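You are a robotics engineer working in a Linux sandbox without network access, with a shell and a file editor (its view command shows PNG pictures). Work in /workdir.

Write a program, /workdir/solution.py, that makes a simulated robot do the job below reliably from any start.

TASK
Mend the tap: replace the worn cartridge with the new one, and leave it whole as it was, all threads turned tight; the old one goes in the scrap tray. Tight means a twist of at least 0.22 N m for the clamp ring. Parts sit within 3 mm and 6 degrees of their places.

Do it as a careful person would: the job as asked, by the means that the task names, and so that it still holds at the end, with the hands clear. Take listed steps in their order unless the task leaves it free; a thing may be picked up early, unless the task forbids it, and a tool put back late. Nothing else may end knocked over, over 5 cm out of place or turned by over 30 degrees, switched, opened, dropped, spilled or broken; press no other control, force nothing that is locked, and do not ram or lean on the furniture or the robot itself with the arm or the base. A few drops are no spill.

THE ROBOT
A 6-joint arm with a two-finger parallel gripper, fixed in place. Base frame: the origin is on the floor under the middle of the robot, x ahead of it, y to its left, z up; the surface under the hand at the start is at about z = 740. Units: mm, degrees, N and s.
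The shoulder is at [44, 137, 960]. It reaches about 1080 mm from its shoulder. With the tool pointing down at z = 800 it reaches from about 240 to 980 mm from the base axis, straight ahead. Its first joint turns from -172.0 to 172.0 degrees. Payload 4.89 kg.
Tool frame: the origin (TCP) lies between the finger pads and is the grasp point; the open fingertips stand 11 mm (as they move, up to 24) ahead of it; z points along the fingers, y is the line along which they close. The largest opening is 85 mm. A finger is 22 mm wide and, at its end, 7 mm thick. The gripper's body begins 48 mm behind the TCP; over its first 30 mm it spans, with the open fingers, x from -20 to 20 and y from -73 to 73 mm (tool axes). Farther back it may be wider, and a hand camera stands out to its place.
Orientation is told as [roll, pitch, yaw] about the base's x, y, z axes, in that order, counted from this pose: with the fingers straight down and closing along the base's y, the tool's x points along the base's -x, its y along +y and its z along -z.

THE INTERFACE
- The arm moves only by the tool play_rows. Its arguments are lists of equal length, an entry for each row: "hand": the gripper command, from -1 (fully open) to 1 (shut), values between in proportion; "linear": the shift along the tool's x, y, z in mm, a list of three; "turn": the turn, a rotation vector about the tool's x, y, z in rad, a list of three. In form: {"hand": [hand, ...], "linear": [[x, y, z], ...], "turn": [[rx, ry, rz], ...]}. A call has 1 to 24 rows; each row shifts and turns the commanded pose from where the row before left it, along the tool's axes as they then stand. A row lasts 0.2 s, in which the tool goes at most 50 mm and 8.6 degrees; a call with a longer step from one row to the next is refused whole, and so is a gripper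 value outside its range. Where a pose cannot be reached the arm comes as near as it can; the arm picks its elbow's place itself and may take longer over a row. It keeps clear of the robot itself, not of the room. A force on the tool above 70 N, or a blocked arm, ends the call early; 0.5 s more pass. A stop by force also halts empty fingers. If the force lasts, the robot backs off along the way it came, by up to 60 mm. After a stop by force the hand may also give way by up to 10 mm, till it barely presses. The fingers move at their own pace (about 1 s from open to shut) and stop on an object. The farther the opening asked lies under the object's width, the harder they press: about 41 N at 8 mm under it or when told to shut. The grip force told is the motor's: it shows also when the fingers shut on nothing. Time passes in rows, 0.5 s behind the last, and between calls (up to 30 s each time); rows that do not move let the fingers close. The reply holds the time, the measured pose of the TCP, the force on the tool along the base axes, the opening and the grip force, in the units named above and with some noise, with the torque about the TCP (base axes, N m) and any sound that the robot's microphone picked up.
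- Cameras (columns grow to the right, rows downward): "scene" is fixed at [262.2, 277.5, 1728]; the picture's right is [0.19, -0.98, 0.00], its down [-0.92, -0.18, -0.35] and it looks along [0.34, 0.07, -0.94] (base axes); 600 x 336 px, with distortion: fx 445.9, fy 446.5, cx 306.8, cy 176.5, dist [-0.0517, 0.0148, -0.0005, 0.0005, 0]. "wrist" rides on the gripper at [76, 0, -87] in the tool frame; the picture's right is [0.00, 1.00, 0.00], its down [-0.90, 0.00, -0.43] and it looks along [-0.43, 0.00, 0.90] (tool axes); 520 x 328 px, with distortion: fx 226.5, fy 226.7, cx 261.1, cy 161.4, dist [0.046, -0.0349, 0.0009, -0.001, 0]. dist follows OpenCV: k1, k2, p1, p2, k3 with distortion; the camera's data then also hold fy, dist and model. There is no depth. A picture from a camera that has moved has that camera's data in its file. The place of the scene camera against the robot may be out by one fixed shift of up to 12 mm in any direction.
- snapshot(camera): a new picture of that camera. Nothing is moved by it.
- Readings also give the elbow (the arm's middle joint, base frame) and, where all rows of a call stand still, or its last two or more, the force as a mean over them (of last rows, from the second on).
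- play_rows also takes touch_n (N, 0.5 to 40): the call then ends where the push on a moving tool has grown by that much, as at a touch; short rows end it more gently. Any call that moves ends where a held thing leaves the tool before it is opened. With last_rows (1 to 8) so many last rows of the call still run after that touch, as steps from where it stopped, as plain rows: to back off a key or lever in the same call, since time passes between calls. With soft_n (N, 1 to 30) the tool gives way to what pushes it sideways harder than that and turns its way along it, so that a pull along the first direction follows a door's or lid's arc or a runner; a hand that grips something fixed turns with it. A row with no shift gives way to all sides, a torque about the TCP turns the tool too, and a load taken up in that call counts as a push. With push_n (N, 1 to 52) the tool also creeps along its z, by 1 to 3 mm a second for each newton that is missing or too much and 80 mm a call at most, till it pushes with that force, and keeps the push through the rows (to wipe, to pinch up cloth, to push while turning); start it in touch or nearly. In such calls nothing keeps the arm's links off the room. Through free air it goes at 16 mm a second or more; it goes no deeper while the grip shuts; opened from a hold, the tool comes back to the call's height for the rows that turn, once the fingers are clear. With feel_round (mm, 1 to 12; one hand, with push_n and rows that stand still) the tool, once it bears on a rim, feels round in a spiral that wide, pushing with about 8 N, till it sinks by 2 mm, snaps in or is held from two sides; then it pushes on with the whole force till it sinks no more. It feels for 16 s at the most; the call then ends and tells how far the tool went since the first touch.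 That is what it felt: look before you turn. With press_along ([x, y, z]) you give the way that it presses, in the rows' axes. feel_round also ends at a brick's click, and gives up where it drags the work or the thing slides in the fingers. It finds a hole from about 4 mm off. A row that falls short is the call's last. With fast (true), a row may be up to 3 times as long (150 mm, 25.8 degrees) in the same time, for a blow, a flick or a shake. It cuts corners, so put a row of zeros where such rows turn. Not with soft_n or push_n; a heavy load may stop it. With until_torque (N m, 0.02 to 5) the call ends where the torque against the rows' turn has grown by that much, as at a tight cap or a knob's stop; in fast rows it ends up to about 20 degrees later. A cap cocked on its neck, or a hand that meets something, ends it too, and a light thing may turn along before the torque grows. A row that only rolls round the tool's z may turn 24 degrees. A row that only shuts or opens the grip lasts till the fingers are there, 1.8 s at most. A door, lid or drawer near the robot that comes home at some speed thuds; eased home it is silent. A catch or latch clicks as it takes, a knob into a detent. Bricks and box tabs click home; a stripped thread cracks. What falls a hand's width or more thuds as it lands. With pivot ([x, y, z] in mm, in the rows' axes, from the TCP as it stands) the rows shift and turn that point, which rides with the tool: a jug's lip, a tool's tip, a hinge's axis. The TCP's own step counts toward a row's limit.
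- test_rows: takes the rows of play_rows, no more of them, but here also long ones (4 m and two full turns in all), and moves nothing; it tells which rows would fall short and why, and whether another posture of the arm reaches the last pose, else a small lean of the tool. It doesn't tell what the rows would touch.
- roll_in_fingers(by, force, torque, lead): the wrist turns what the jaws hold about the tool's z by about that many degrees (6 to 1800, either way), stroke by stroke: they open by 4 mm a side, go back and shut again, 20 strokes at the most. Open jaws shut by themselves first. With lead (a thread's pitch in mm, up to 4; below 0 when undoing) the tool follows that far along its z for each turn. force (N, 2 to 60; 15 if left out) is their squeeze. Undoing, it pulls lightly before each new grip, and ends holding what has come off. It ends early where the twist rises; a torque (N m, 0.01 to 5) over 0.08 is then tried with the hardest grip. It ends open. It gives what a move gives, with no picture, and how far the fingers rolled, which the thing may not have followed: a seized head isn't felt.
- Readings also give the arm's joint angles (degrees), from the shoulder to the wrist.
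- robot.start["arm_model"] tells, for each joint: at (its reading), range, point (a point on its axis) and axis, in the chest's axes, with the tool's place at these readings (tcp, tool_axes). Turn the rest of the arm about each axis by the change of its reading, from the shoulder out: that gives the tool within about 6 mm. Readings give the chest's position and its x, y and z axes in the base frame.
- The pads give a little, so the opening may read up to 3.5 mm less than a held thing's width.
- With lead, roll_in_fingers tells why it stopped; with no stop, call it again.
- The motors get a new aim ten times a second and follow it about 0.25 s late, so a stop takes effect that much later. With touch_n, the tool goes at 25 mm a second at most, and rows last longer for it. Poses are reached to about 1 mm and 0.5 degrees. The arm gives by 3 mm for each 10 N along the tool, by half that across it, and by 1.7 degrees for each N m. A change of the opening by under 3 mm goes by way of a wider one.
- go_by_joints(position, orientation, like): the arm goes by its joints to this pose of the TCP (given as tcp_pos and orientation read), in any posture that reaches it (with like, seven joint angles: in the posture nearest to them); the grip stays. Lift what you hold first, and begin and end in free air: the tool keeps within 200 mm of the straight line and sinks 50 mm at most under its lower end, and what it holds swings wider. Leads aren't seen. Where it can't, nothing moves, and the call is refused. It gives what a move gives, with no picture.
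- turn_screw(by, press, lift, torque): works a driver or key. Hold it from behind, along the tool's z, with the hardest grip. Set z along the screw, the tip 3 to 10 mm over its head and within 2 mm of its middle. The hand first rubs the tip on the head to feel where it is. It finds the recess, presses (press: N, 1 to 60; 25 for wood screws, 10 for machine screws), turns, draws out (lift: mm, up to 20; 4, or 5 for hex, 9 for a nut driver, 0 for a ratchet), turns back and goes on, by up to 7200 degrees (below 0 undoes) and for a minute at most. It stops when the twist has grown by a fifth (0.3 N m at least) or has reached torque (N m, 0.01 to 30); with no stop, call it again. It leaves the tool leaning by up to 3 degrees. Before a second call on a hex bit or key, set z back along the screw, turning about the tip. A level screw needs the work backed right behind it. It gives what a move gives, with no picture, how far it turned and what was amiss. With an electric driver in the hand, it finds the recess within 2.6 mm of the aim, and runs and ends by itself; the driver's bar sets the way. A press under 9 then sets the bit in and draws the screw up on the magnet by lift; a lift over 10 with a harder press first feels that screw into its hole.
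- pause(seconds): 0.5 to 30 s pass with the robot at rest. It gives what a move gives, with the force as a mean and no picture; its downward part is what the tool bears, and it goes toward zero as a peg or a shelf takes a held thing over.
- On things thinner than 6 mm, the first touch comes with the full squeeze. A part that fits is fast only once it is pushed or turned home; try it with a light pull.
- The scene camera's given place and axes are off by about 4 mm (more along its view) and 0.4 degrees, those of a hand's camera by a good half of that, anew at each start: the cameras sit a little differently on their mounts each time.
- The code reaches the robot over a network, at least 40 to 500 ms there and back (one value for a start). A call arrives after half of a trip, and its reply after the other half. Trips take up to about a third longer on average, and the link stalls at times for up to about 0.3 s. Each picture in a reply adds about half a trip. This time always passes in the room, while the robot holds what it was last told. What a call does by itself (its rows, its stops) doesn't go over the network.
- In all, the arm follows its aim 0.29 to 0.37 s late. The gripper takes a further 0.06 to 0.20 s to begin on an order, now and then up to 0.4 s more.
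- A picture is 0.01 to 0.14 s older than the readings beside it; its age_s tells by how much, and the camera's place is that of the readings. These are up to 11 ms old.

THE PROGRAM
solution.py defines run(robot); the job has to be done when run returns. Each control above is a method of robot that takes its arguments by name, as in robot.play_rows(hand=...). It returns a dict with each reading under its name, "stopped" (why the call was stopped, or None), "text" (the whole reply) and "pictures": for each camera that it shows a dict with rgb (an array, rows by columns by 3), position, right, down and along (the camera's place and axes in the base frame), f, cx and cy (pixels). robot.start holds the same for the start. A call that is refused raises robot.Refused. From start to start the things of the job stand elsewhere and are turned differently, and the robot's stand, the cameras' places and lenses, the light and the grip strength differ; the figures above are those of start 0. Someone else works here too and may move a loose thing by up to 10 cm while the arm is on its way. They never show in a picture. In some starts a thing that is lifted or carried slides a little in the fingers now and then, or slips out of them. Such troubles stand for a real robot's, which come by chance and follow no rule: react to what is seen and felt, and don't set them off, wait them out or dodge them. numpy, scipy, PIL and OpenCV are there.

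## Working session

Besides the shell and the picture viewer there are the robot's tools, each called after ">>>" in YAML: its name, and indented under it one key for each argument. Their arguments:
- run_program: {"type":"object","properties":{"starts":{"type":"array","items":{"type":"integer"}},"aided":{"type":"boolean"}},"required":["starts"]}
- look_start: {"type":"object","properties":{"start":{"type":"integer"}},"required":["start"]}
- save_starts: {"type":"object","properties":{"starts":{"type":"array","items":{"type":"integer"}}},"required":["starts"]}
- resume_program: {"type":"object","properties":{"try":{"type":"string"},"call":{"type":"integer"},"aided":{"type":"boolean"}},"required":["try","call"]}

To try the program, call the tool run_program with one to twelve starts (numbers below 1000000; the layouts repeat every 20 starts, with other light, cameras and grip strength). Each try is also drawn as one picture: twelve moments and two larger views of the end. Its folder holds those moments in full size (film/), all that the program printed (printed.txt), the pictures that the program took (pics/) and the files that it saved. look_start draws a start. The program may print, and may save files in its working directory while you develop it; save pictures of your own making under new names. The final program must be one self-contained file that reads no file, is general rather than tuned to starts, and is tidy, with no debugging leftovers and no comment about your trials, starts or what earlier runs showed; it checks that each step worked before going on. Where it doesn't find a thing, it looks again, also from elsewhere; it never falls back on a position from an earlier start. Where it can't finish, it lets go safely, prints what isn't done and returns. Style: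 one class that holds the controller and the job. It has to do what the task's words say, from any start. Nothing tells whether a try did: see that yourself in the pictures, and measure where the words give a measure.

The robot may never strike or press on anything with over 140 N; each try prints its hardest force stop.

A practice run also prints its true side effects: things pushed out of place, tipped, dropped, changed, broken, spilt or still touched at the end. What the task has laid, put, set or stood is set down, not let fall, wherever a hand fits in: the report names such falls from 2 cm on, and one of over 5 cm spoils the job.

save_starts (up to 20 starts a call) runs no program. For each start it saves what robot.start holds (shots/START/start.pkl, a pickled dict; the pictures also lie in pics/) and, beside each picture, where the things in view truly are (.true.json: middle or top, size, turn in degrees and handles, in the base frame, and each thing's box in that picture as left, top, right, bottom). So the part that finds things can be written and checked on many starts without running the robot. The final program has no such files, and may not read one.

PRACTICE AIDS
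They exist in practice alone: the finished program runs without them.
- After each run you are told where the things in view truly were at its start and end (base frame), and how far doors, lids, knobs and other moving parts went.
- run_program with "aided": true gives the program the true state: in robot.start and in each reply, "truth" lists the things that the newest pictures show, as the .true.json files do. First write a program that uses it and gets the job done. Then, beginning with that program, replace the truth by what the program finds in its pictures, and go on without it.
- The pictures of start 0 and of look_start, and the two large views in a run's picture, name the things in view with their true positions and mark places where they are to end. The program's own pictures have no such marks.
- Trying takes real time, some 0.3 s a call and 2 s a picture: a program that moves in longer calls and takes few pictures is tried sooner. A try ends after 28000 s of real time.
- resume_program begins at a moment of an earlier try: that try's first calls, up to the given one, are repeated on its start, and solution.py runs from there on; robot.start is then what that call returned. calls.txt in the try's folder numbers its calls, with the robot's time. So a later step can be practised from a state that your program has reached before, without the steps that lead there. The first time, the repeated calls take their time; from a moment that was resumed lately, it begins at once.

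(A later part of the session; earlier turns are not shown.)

View /workdir/v/a.png

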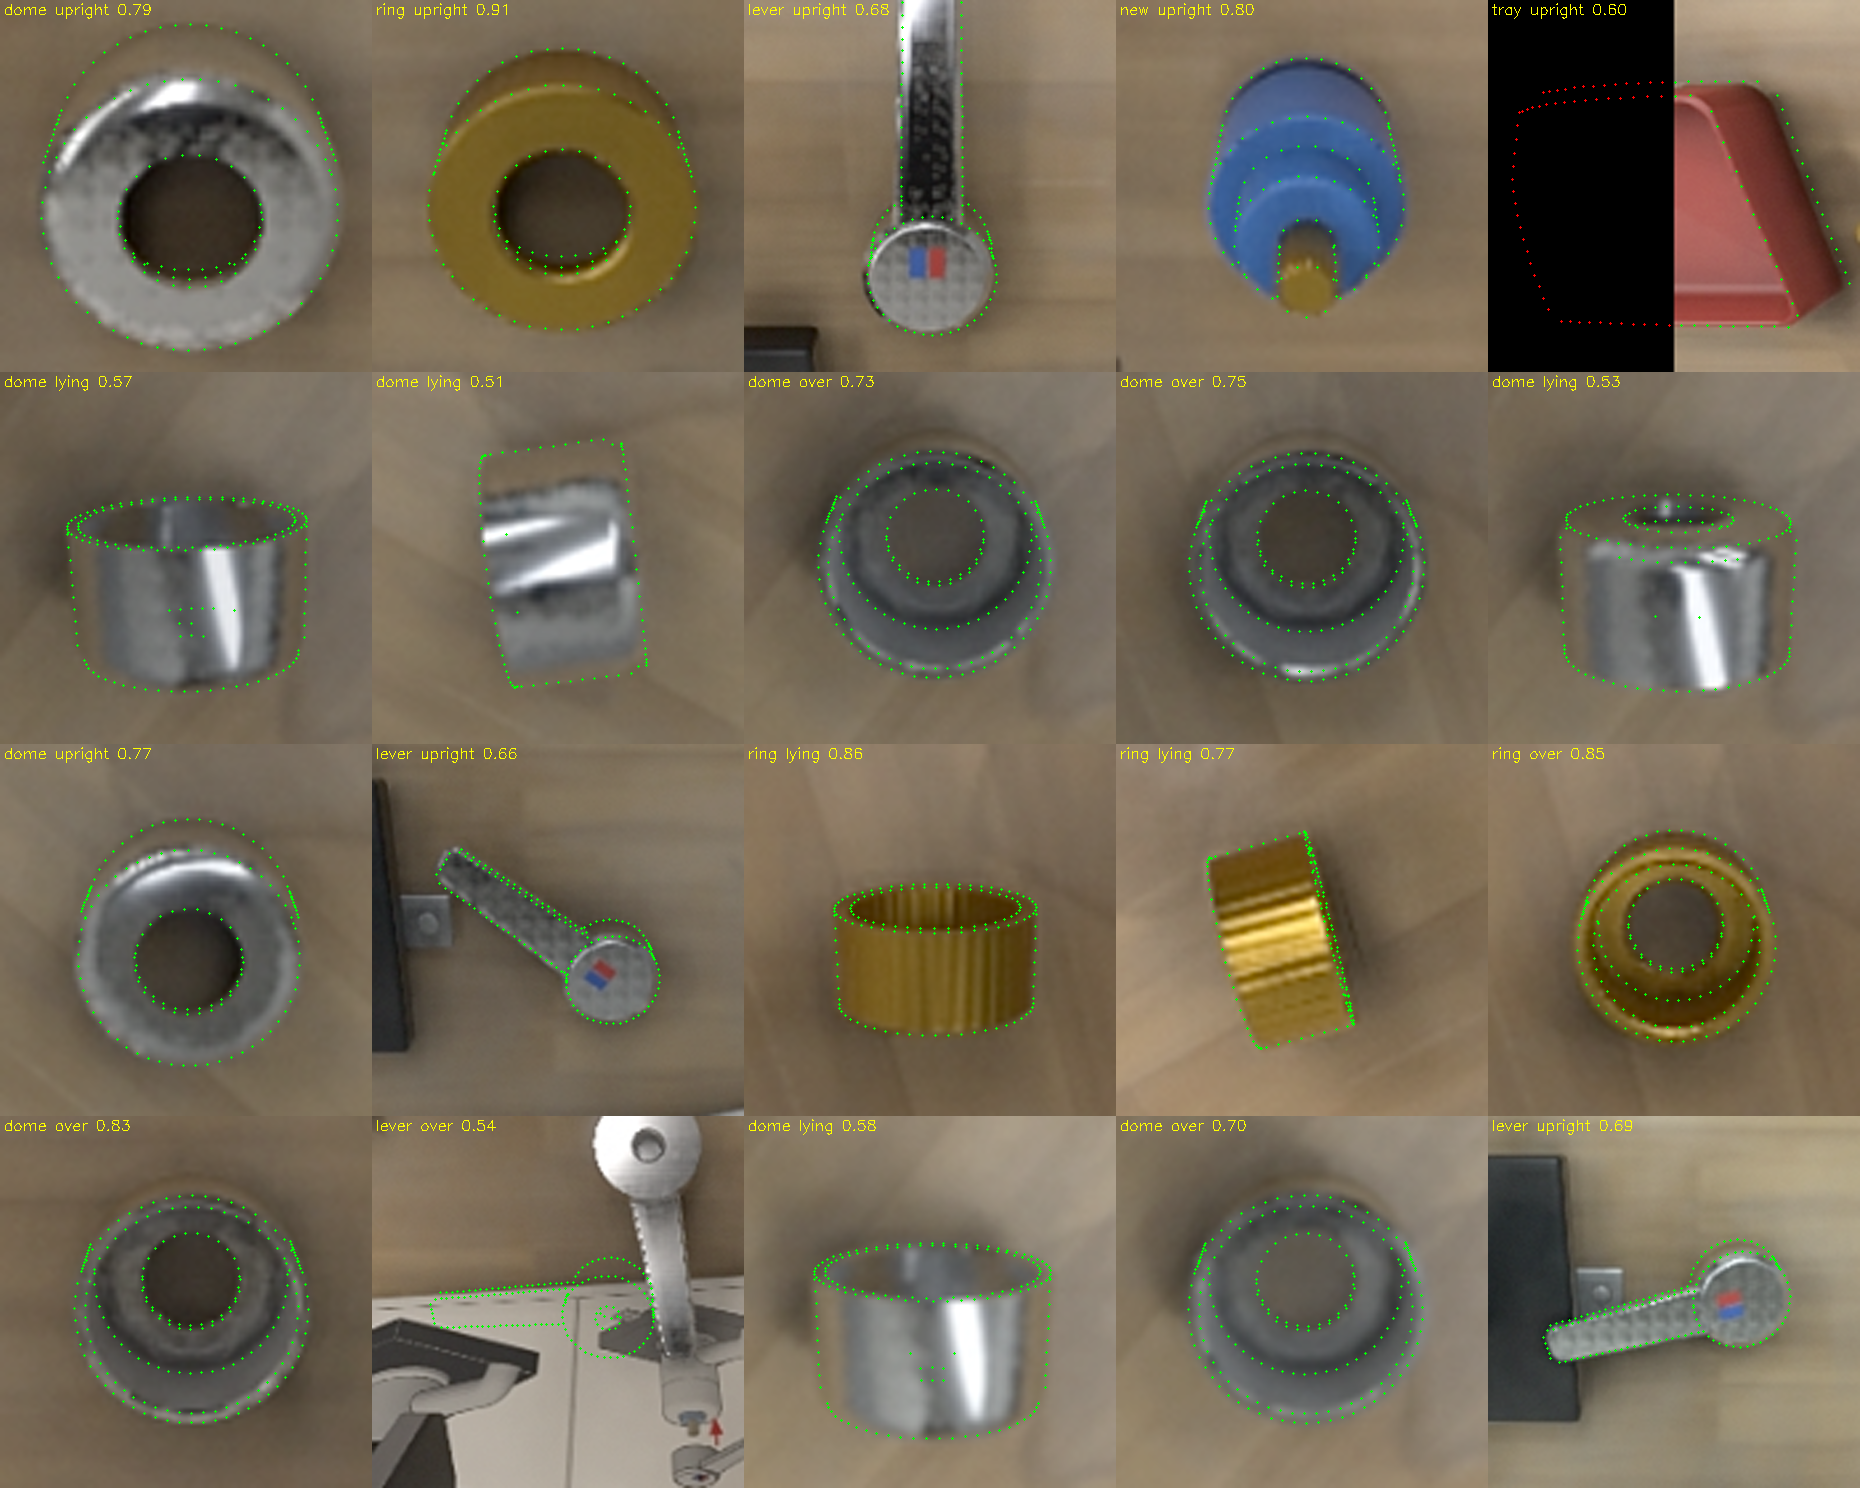

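```bash
cd /workdir; ls; wc -l src/*; cat src/a_head.py src/b_motion.py
```

```text
base.py
cal.pkl
crop.py
e1.py
e10.py
e11.py
e12.py
e13.py
e2.py
e3.py
e4.py
e5.py
e6.py
e7.py
e8.py
e9.py
geo1.py
geo2.py
mont.py
montage.py
ov.py
pics
runs
shots
solution.py
src
start0
t.py
v
vt.py
   82 src/a_head.py
  140 src/b_motion.py
  277 src/c_vision.py
  258 src/d_scene.py
  757 total
"""Mend a mixer tap: swap its worn cartridge for the new one and build it up again.

Units are mm, degrees and N. A pose is a 4 x 4 matrix in the base frame. A thing's own frame has
its origin in the middle of its foot and z up its axis; spout and lever handle point along -x.
"""
from types import SimpleNamespace as Record

import cv2
import numpy as np
from scipy import ndimage, optimize, spatial
from scipy.spatial.transform import Rotation

# Shapes. tube: bore radius, radius, foot, top, colour. slab: x from, x to, the half widths there,
# foot, top, colour. A part also has the height of its foot over the table when it sits in the tap
# (seat), the height on it where it is gripped (grip) and its width there.
MARK = [(-6, 3.1, 'red'), (-6, -3.1, 'blue')]
THINGS = {
    'tap': Record(title='tap', colour='dark', mark=147.2,
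                  tubes=[(0, 28, 18, 113, None), (0, 21, 121, 147, None)],
                  slabs=[(-60, 60, 70, 70, 0, 17.3, 'dark'), (-100, -20, 11, 11, 55, 85, None),
                         (-87, -18, 7.5, 9.5, 137, 145, 'grey')]),
    'tray': Record(title='scrap tray', colour='red', mark=None, tubes=[],
                   slabs=[(-65, 65, 50, 50, 0, 30, 'red')]),
    'lever': Record(title='lever', colour='grey', mark=26.2, seat=121, grip=23, width=42,
                    tubes=[(6, 21, 0, 13, 'grey'), (0, 20.5, 13, 25.5, 'grey')],
                    slabs=[(-87, -18, 7.5, 9.5, 16, 24, 'grey')]),
    'dome': Record(title='dome cover', colour='grey', mark=None, seat=80, grip=27, width=56,
                   tubes=[(25.5, 28, 0, 29, 'grey'), (13, 26.5, 29, 32.5, 'grey')], slabs=[]),
    'ring': Record(title='clamp ring', colour='brass', mark=None, seat=84, grip=24, width=49,
                   tubes=[(20.5, 24.3, 0, 21, 'brass'), (12.5, 24.3, 21, 24, 'brass')], slabs=[]),
    'new': Record(title='new cartridge', colour='blue', mark=None, seat=68, grip=62, width=24,
                  tubes=[(0, 17.3, 1.5, 36, 'blue'), (0, 12, 36, 49.5, 'blue'),
                         (0, 4.5, 49.5, 66, 'brass')], slabs=[]),
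    'worn': Record(title='worn cartridge', colour='odd', mark=None, seat=68, grip=62, width=24,
                   tubes=[(0, 17.3, 1.5, 36, 'odd'), (0, 12, 36, 49.5, 'odd'),
                          (0, 4.5, 49.5, 66, 'odd')], slabs=[]),
}
PLATE = (60, 70, 17.3)              # half sides and height of the tap's base plate
FLIP = np.diag([-1., 1., -1., 1.])  # the tool's axes when it points straight down
GIVE = np.array([.15, .15, .3])     # the arm's give along the tool's axes, mm per N
CELL, MAP = 4, 520                  # cell size and half side of the maps of the table
CLEAR, HIGH = 190, 340              # TCP heights over the table: clear of the tap, and of all things
PITCH, THREAD = 1.5, 1080           # the clamp ring's thread: mm a turn, and degrees in all
TIGHT, SNUG = .3, .45               # N m: the twist the ring must bear, and the twist put on it


def pose(place=(0, 0, 0), yaw=0., pitch=0., roll=0.):
    matrix = np.eye(4)
    matrix[:3, :3] = Rotation.from_euler('xyz', [roll, pitch, yaw], degrees=True).as_matrix()
    matrix[:3, 3] = place
    return matrix


def apply(matrix, points):
    """Points through a pose, or through each of a stack of poses."""
    return np.asarray(points) @ np.swapaxes(matrix[..., :3, :3], -1, -2) + matrix[..., None, :3, 3]


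def heading(matrix):
    return np.degrees(np.arctan2(matrix[1, 0], matrix[0, 0]))


def wrap(angle):
    return (angle + 180) % 360 - 180


def ramp(value, low, high):
    return np.clip((value - low) / (high - low), 0, 1)


def lattice(*axes):
    return np.stack(np.meshgrid(*axes, indexing='ij'), -1).reshape(-1, len(axes))


def nudges(steps):
    """Small poses from rows of x, y, z and a rotation vector in degrees."""
    matrices = np.tile(np.eye(4), (len(steps), 1, 1))
    matrices[:, :3, 3] = steps[:, :3]
    matrices[:, :3, :3] = Rotation.from_rotvec(np.radians(steps[:, 3:])).as_matrix()
    return matrices


class TapMender:
    """The controller and the job. A step that goes wrong raises RuntimeError and is tried anew."""

    def __init__(self, robot):
        self.robot = robot
        self.last = robot.start     # the newest readings
        self.aim = self.felt_aim()  # the commanded pose: x, y, z, yaw, pitch, roll
        self.asked = 85.            # the commanded opening
        self.mount = np.linalg.inv(self.tool()) @ self.camera_pose(robot.start['pictures']['wrist'])
        self.shapes = {name: self.sample_shape(thing) for name, thing in THINGS.items()}
        self.table = 740.
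        self.tap = None             # the pose of the tap's plate
        self.relief = None          # map of the heights of big things that stay where they are
        self.bare = None            # map of the distances to whatever isn't bare table
        self.places = {}            # the loose things, as last seen or put down
        self.held = None            # the name of the part in the fingers
        self.in_hand = None         # its pose in the tool frame

    # ------------------------------------------------------------------ motion

    def tool(self):
        roll, pitch, yaw = self.last['orientation']
        return pose(self.last['tcp_pos'], yaw, pitch, roll) @ FLIP

    def felt_aim(self):
        """The commanded pose that the readings imply. Its yaw follows the last joint past 180."""
        roll, pitch, yaw = self.last['orientation']
        joints, axes = self.last['joint angles'], self.tool()[:3, :3]
        yaw += 360 * round((joints[0] - joints[-1] - yaw) / 360)
        return np.r_[self.last['tcp_pos'] - axes @ (GIVE * (self.last['wrist_force'] @ axes)),
                     yaw, pitch, roll]

    @staticmethod
    def as_aim(tool):
        """A tool pose as an aim, with the yaw that the last joint can take at that place."""
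        roll, pitch, yaw = Rotation.from_matrix((tool @ FLIP)[:3, :3]).as_euler('xyz', degrees=True)
        easy = np.degrees(np.arctan2(tool[1, 3], tool[0, 3])) - 8
        return np.r_[tool[:3, 3], easy + wrap(yaw - easy), pitch, roll]

    def rows(self, aims):
        """The rows that lead from the commanded pose through these aims."""
        poses = [pose(aim[:3], *aim[3:]) @ FLIP for aim in [self.aim, *aims]]
        steps = np.array([np.linalg.inv(a) @ b for a, b in zip(poses, poses[1:])])
        return {'hand': [1 - self.asked / 42.5] * len(steps), 'linear': steps[:, :3, 3].tolist(),
                'turn': Rotation.from_matrix(steps[:, :3, :3]).as_rotvec().tolist()}

    def reachable(self, *tools):
        aims = [self.aim]
        for tool in tools:
            goal = self.as_aim(tool)
            aims += list(np.linspace(aims[-1], goal, int(abs(goal - aims[-1])[3] // 120) + 2)[1:])
        try:
            return 'fall short' not in self.robot.test_rows(**self.rows(aims[1:]))['text']
        except self.robot.Refused:
            return False

    def play(self, aims, **options):
        """Run through aims. Tells whether a touch or a twist that was asked for ended the way."""
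        for first in range(0, len(aims), 24):
            part = aims[first:first + 24]
            self.last = self.robot.play_rows(**self.rows(part), **options)
            stop = self.last['stopped'] or ''
            if 'out of reach' in self.last['text']:
                stop = 'a pose is out of reach'
            # The arm's own error would add up over many calls, so the readings are blended in.
            self.aim = part[-1] + (self.felt_aim() - part[-1]) * (1 if stop or 'push_n' in options else .3)
            if self.held and (self.last['finger_force'] < 2 or self.last['opening'] < 5
                              or 'left the tool' in stop):
                lost, self.held = self.held, None
                self.places.pop(lost, None)
                raise RuntimeError(f'the {THINGS[lost].title} slipped out of the fingers')
            if stop and ('asked' in stop or 'push_n' in options):
                return True
            if stop:
                raise RuntimeError(f'the arm was stopped ({stop})')
        return False

    def move(self, tool, step=None, **options):
        """Go straight to a tool pose, easing out at the end."""
        step = step or (30 if self.held else 45)
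        way = self.as_aim(tool) - self.aim
        length = np.linalg.norm(way[:3])
        count = int(max(length / step, np.linalg.norm(way[3:]) / 8)) + 1
        shares = list(np.arange(1, count) / count)
        if length / count > 6:
            shares += [1 - rest / length for rest in (14, 4, 1) if rest < .7 * length / count]
        return self.play([self.aim + share * way for share in shares + [1]], **options)

    def rise(self, height):
        """Go straight up to this height over the table, if the TCP is lower."""
        lift = self.table + height - self.aim[2]
        if lift > 3:
            self.move(pose(self.aim[:3] + [0, 0, lift], *self.aim[3:]) @ FLIP)

    def travel(self, tool):
        """Go to a tool pose over the top of whatever stands in between."""
        goal = self.as_aim(tool)
        for height in (CLEAR, HIGH):
            ends = [np.r_[aim[:2], max(aim[2], self.table + height), aim[3:]] for aim in (self.aim, goal)]
            way = [pose(aim[:3], *aim[3:]) @ FLIP for aim in np.linspace(*ends, 8)]
            if self.relief is None or self.clearance(way[1:-1], self.asked, loose=False) > 8:
                break
        if np.linalg.norm((goal - self.aim)[:2]) > 12 or abs(goal - self.aim)[3:].max() > 12:
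            self.rise(height)
            self.move(way[-1])
        if abs(goal - self.aim).max() > 1:
            self.move(tool)

    def view_from(self, place, height, yaw):
        """A picture with the TCP over a place, or as near to it as the arm reaches."""
        place = np.r_[place[:2], self.table + height]
        yaw = self.as_aim(pose(place, yaw) @ FLIP)[3]
        yaw -= np.sign(yaw) * 20 * (abs(yaw - np.degrees(np.arctan2(place[1], place[0])) + 8) > 160)
        for _ in range(8):
            if self.reachable(pose(place, yaw) @ FLIP):
                self.travel(pose(place, yaw) @ FLIP)
                break
            distance = np.linalg.norm(place[:2])
            place[:2] *= 1 + 35 * np.sign(600 - distance) / distance
        return self.look()

    def fingers(self, opening):
        self.asked = float(np.clip(opening, 0, 85))
        self.play([self.aim])

    def let_go(self, opening):
        """Take the load off the arm and open the fingers."""
        self.held = None
        self.play([np.r_[self.last['tcp_pos'], self.aim[3:]]])
        self.fingers(opening)

    def press(self, force, rows=5, **options):
        self.play([self.aim] * rows, push_n=force, **options)

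    def twist(self, angle, step, lead=0., **options):
        """Turn about the upright tool axis, anticlockwise from above, following a thread's lead."""
        way = np.array([0, 0, lead * angle / 360, angle, 0, 0])
        count = int(np.ceil(abs(angle) / step))
        return self.play([self.aim + way * (i + 1) / count for i in range(count)], **options)
```

```bash
cd /workdir; cat src/c_vision.py
```

```text
    # ------------------------------------------------------------------ shapes

    @staticmethod
    def sample_shape(thing):
        """Points along a thing's edges, with their directions, and on its faces, with normals."""
        edges, faces = [], []
        for bore, radius, foot, top, colour in thing.tubes:
            def circle(r, gap):
                angle = np.linspace(0, 2 * np.pi, max(6, int(2 * np.pi * r / gap)), endpoint=False)
                return np.c_[np.cos(angle), np.sin(angle), 0 * angle]
            for r, side in [(radius, 1)] + [(bore, -1)] * (bore > 0):
                for z in (foot, top):
                    joined = any(t[2 if z == top else 3] == z and t[0] - 2 < r < t[1] + 2
                                 and abs(r - t[side > 0]) < 2 for t in thing.tubes)
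                    if colour and not joined:
                        edges += [(r * u + [0, 0, z], np.cross([0, 0, 1], u))
                                  for u in circle(r, .6 * r ** .5)]
                for z in np.linspace(foot, top, int((top - foot) / 8) + 3)[1:-1]:
                    faces += [(r * u + [0, 0, z], side * u, colour) for u in circle(r, 8)]
            for r in np.linspace(bore, radius, int((radius - bore) / 6) + 3)[1:-1]:
                for z, side in ((foot, -1), (top, 1)):
                    faces += [(r * u + [0, 0, z], (0, 0, side), colour) for u in circle(r, 7)]
        for x0, x1, half0, half1, foot, top, colour in thing.slabs:
            gap = max(3, half0 / 8)
            corners = np.array([[x0, -half0], [x1, -half1], [x1, half1], [x0, half0]], float)
            for start, end in zip(corners, np.roll(corners, -1, 0)):
                length = np.linalg.norm(end - start)
                along = np.r_[(end - start) / length, 0]
                for x, y in np.linspace(start, end, int(length / gap) + 2)[1:-1]:
                    edges += [((x, y, z), along) for z in (foot, top) if colour]
                    faces.append(((x, y, (foot + top) / 2), np.cross(along, [0, 0, 1]), colour))
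            for x in np.arange(x0 + gap, x1, 2 * gap):
                half = np.interp(x, [x0, x1], [half0, half1]) - gap
                for y in np.linspace(-half, half, int(half / gap) + 1):
                    faces += [((x, y, foot), (0, 0, -1), colour), ((x, y, top), (0, 0, 1), colour)]
        if thing.mark:
            faces += [((x + dx, y, thing.mark), (0, 0, 1), colour)
                      for x, y, colour in MARK for dx in (-3, 0, 3)]
        edge, along = (np.array(column, float) for column in zip(*edges))
        face, normal, colour = (np.array(column) for column in zip(*faces))
        return Record(edge=edge, along=along, face=face, normal=normal, colour=colour.astype(str))

    @staticmethod
    def unhidden(thing, points, eye):
        """Which of a thing's points its own body leaves in sight of the eye (in its frame)."""
        rays = (eye - points) / np.linalg.norm(eye - points, axis=1)[:, None]
        x, y, z = np.moveaxis(points + np.r_[.8:50:1.3, 50:140:4][:, None, None] * rays, -1, 0)
        r = np.hypot(x, y)
        inside = np.zeros(x.shape, bool)
        for bore, radius, foot, top, _ in thing.tubes:
            inside |= (r >= bore) & (r < radius - .2) & (z > foot - .01) & (z < top + .01)
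        for x0, x1, half0, half1, foot, top, _ in thing.slabs:
            inside |= ((x > x0) & (x < x1) & (z > foot) & (z < top)
                       & (abs(y) < np.interp(x, [x0, x1], [half0, half1]) - .2))
        return ~inside.any(0)

    @staticmethod
    def finger_reach(opening):
        """How far the fingertips stand ahead of the TCP."""
        return np.sqrt(57.2 ** 2 - (opening / 2 - 6) ** 2) - 33.1

    def hand_boxes(self, opening):
        """The gripper as boxes in the tool frame: six for the fingers, then body, camera, wrist."""
        half, tip = opening / 2, self.finger_reach(opening)
        finger = [((-11, half, tip - 38), (11, half + 7.5, tip)),
                  ((-14, half, tip - 52), (14, half + 24, tip - 26)),
                  ((-20, 6, -78), (20, half + 31, tip - 48))]
        other = [((x0, -y1, z0), (x1, -y0, z1)) for (x0, y0, z0), (x1, y1, z1) in finger]
        return np.array(finger + other + [((-38, -42, -160), (38, 42, -72)),
                                          ((38, -46, -120), (100, 46, -70)),
                                          ((-58, -58, -300), (58, 58, -160))])

    # ---------------------------------------------------------------- pictures

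    def look(self, camera='wrist'):
        picture = self.robot.snapshot(camera=camera)['pictures'][camera]
        return self.digest(picture, self.tool() if camera == 'wrist' else None)

    @staticmethod
    def camera_pose(picture):
        axes = np.transpose([picture['right'], picture['down'], picture['along']])
        matrix = pose(picture['position'])
        matrix[:3, :3] = Rotation.from_matrix(axes).as_matrix()
        return matrix

    def digest(self, picture, tool=None):
        """A view: the picture's edges, its colours against the table's wood, and its camera."""
        light = np.log(picture['rgb'].astype(np.float32) + 6)
        red, green, blue = cv2.split(light)
        woody = (abs(blue - red + .6) < .35) & (abs(green - red + .22) < .2) & (red > 3.9)
        if woody.mean() > .03:
            light -= np.median(light[woody], axis=0)
        smooth = cv2.GaussianBlur(light, (0, 0), .7)
        red, green, blue = cv2.split(smooth)
        cool, pale = blue - red, green - red
        around = cv2.medianBlur(np.uint8(ramp(smooth, -2, 2) * 255), 61) / 255 * 4 - 2
        colours = {
            'blue': ramp(cool, .6, .95),
            'red': ramp(-pale, .15, .4),
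            'brass': ramp(-cool, .2, .55) * ramp(pale, -.4, -.25),
            'grey': ramp(cool, .14, .3) * ramp(-cool, -1.1, -.8),
            'dark': ramp(-green, .15, .6) * ramp(cool, .05, .25) * ramp(-cool, -1.1, -.8),
            'odd': ramp(np.linalg.norm(smooth - around, axis=2), .12, .4),
            'wood': ramp(-abs(cool), -.26, -.16) * ramp(-abs(pale), -.16, -.1) * ramp(green, -.9, -.6),
        }
        dx, dy = (cv2.Sobel(smooth, cv2.CV_32F, *order) / 8 for order in ((1, 0), (0, 1)))
        edges = np.dstack([(dx * dx - dy * dy).sum(2), (2 * dx * dy).sum(2)])
        edges /= np.linalg.norm(edges, axis=2, keepdims=True) + .006
        view = Record(rgb=picture['rgb'].astype(np.float32), edges=edges, tool=tool,
                      colours={key: np.float32(value) for key, value in colours.items()},
                      focal=np.array([picture['f'], picture.get('fy', picture['f'])]),
                      middle=np.array([picture['cx'], picture['cy']]) - .5,
                      dist=np.array(picture.get('dist', np.zeros(5)), float),
                      camera=self.camera_pose(picture) if tool is None else tool @ self.mount)
        view.depth = self.screening(view)
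        return view

    def screening(self, view):
        """For each pixel, the depth beyond which the fingers or the tap's body hide things."""
        rows, columns = view.rgb.shape[:2]
        pixels = lattice(np.arange(rows), np.arange(columns))[:, ::-1]
        flat = cv2.undistortPoints(((pixels - view.middle) / view.focal)[:, None], np.eye(3), view.dist)
        rays = np.c_[flat[:, 0], np.ones(len(flat))]
        screens = []
        if view.tool is not None:
            screens.append((view.tool, self.hand_boxes(self.last['opening'])[:6]))
        if self.tap is not None:
            screens.append((self.tap, np.array([((-24, -24, 0), (24, 24, 88)),
                                                ((-100, -9, 58), (-20, 9, 82))])))
        depth = np.full(len(rays), 9e3)
        for frame, boxes in screens:
            local = np.linalg.inv(frame) @ view.camera
            slowness = 1 / (local[:3, :3] @ rays.T + 1e-12)
            for box in boxes:
                near, far = (box - local[:3, 3])[:, :, None] * slowness
                enter, leave = np.minimum(near, far).max(0), np.maximum(near, far).min(0)
                depth = np.where((enter < leave) & (enter > 0), np.minimum(depth, enter), depth)
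        return np.float32(depth.reshape(rows, columns))

    @staticmethod
    def project(view, points, placed=np.eye(4), kind=np.float32):
        """Pixel columns, rows and depths of points given in the frame (or frames) placed."""
        local = apply((np.linalg.inv(view.camera) @ placed).astype(kind), np.asarray(points, kind))
        depth = np.maximum(local[..., 2], 1)
        x, y = np.clip(local[..., 0] / depth, -1.6, 1.6), np.clip(local[..., 1] / depth, -1.6, 1.6)
        k1, k2, p1, p2, k3 = view.dist.tolist()
        (fx, fy), (cx, cy) = view.focal.tolist(), view.middle.tolist()
        rr = x * x + y * y
        bulge = 1 + rr * (k1 + rr * (k2 + rr * k3)) + 2 * (p1 * y + p2 * x)
        return fx * (x * bulge + p2 * rr) + cx, fy * (y * bulge + p1 * rr) + cy, depth

    @staticmethod
    def pick_pixels(image, column, row):
        return cv2.remap(image, np.float32(column), np.float32(row), cv2.INTER_LINEAR)

    def overhead(self, view, colour, middle, reach, height):
        """A colour's map over a level square, its cells' places, and which of them are in sight."""
        span = np.arange(-reach, reach + 1, CELL)
        cells = (lattice(span, span, [0]) + [middle[0], middle[1], height]).reshape(len(span), -1, 3)
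        column, row, depth = self.project(view, cells)
        seen = self.pick_pixels(cv2.erode(view.depth, np.ones((7, 7))), column, row) > depth
        return self.pick_pixels(view.colours[colour], column, row) * seen, cells, seen

    # ------------------------------------------------------ shapes in pictures

    def expect(self, view, name, placed):
        """What a thing should show in a view: its edges' directions and its coloured points."""
        thing, shape = THINGS[name], self.shapes[name]
        eye = (np.linalg.inv(placed) @ view.camera)[:3, 3]
        edge, along = [shape.edge], [shape.along]
        for _, radius, foot, top, colour in thing.tubes:
            if colour and np.hypot(*eye[:2]) > radius:
                swing = np.arccos(radius / np.hypot(*eye[:2]))
                angle, z = lattice(np.arctan2(eye[1], eye[0]) + [swing, -swing],
                                   np.arange(foot + 1.5, top, 3)).T
                edge.append(np.c_[radius * np.cos(angle), radius * np.sin(angle), z])
                along.append(np.tile([0, 0, 1], (len(z), 1)))
        edge, along = np.vstack(edge), np.vstack(along)
        shown = self.unhidden(thing, edge, eye)
        edge, along = edge[shown], along[shown]
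        here, there = (self.project(view, points, placed) for points in (edge, edge + along))
        run = (there[0] - here[0]) + 1j * (there[1] - here[1])
        across = -run ** 2 / (abs(run) * abs(run).mean() + 1e-9)
        rays = (shape.face - eye) / np.linalg.norm(shape.face - eye, axis=1)[:, None]
        facing = -(rays * shape.normal).sum(1)
        mirrored = (rays + 2 * facing[:, None] * shape.normal) @ placed[2, :3]
        # Chrome is grey only where it mirrors what is above; elsewhere it shows the wood.
        shown = (facing > .3) & (shape.colour != 'None') & ((shape.colour != 'grey') | (mirrored > .2))
        shown[shown] = self.unhidden(thing, shape.face[shown], eye)
        patches = {}
        for colour in set(shape.colour[shown]):
            points = shape.face[shown & (shape.colour == colour)]
            patches[colour] = points[::len(points) // 50 + 1]
        return Record(edge=edge, across=np.c_[across.real, across.imag], patches=patches)

    def likeness(self, view, expected, poses):
        """How well each pose agrees with the view, from about 0 to 1."""
        def mean(image, points, weigh):
            column, row, depth = self.project(view, points, poses)
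            seen = self.pick_pixels(view.depth, column, row) > depth - 2
            total = (weigh(self.pick_pixels(image, column, row)) * seen).sum(1)
            return total / np.maximum(seen.sum(1), .6 * len(points))
        edges = mean(view.edges, expected.edge, lambda found: (found * expected.across).sum(-1))
        colours = [mean(view.colours[colour], points, lambda found: found)
                   for colour, points in expected.patches.items()]
        weights = [min(len(points), 12) for points in expected.patches.values()]
        return .7 * edges + .3 * (np.average(colours, axis=0, weights=weights) if colours else 0)

    def refine(self, views, name, placed, spread, frame=np.eye(4), draws=200):
        """The best pose nearby, and its likeness. spread: x, y, z and turns, in frame's axes."""
        pivot = frame.copy()
        pivot[:3, 3] = apply(placed, [[0, 0, getattr(THINGS[name], 'grip', 0) / 2]])[0]
        inner = np.linalg.inv(pivot) @ placed
        random = np.random.default_rng(0)
        best, scatter = np.zeros(6), np.diag(np.float64(spread))
        for _ in range(8):
            steps = best + np.vstack([np.zeros(6), random.normal(size=(draws, len(scatter))) @ scatter])
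            poses = pivot @ nudges(steps) @ inner
            scores = np.mean([self.likeness(view, self.expect(view, name, poses[0]), poses)
                              for view in views], axis=0)
            elite = np.argsort(-scores)[:14]
            best, scatter = steps[elite[0]], (steps[elite] - steps[elite[0]]) / 3.7
            draws = 200
        return Record(pose=poses[elite[0]], score=float(scores[elite[0]]))

    def stances(self, name):
        """The ways in which a thing can rest on a level surface, as poses about its middle."""
        thing = THINGS[name]
        turns = np.arange(0, 360, 12)
        if name in ('tap', 'tray'):
            return {'upright': [pose(yaw=yaw) for yaw in turns[:30 if name == 'tap' else 15]]}
        height, radius = thing.tubes[-1][3], thing.tubes[0][1]
        over = pose((0, 0, height), roll=180)
        if name == 'lever':
            sides = [pose((0, 0, radius), pitch=-9) @ pose(roll=roll) @ pose((0, 0, -height / 2))
                     for roll in (90, -90)]
            return {'upright': [pose(yaw=yaw) for yaw in turns],
                    'over': [pose(yaw=yaw) @ over for yaw in turns],
                    'lying': [pose(yaw=yaw) @ side for yaw in turns for side in sides]}
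        lying = [pose((0, 0, radius), yaw, 90) @ pose((0, 0, -height / 2)) for yaw in turns]
        return {'upright': [pose()], 'lying': lying, **({'over': [over]} if height < 40 else {})}

    def search(self, view, name, middle, reach, stances=None):
        """Fits of a thing resting within reach of a point: one for each stance, the best first."""
        step = 2.2 * np.linalg.norm(view.camera[:3, 3] - middle) / view.focal[0]
        span = np.arange(-(reach // step), reach // step + 1) * step
        steps = lattice(span, span, [0], [0], [0], [0])
        if name not in ('tap', 'tray'):
            steps[:, 2] = np.minimum(self.ground(middle + steps[:, :3]), self.table + 20) - middle[2]
        shifts = nudges(steps)
        fits = []
        for stance, starts in (stances or self.stances(name)).items():
            rough = []
            for start in starts:
                placed = pose(middle) @ start
                scores = self.likeness(view, self.expect(view, name, placed), shifts @ placed)
                rough.append((scores.max(), shifts[scores.argmax()] @ placed))
            spread = [step, step, 0, 0, 0, 5 * (name in ('lever', 'tray', 'tap') or stance == 'lying')]
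            fits.append(max((self.refine([view], name, placed, spread)
                             for _, placed in sorted(rough, key=lambda item: -item[0])[:3]),
                            key=lambda fit: fit.score))
            fits[-1].stance = stance
        return sorted(fits, key=lambda fit: -fit.score)

    def blobs(self, view, name, middle, reach, count):
        """Places, the likeliest first, where the table shows a patch of a thing's size and colour."""
        size, height = {'tap': (110, 17), 'tray': (90, 15)}.get(name, (30, 22))
        shade, cells, _ = self.overhead(view, THINGS[name].colour, middle, reach, self.table + height)
        rating = cv2.blur(shade, (size // CELL,) * 2) - cv2.blur(shade, (2 * size // CELL + 5,) * 2)
        rating[self.ground(cells) > self.table + 20] = 0
        cells[..., 2] = self.table
        places = []
        while len(places) < count and rating.max() > .1:
            places.append(cells.reshape(-1, 3)[rating.argmax()])
            rating[np.linalg.norm((cells - places[-1])[..., :2], axis=2) < size + 5] = 0
        return places
```

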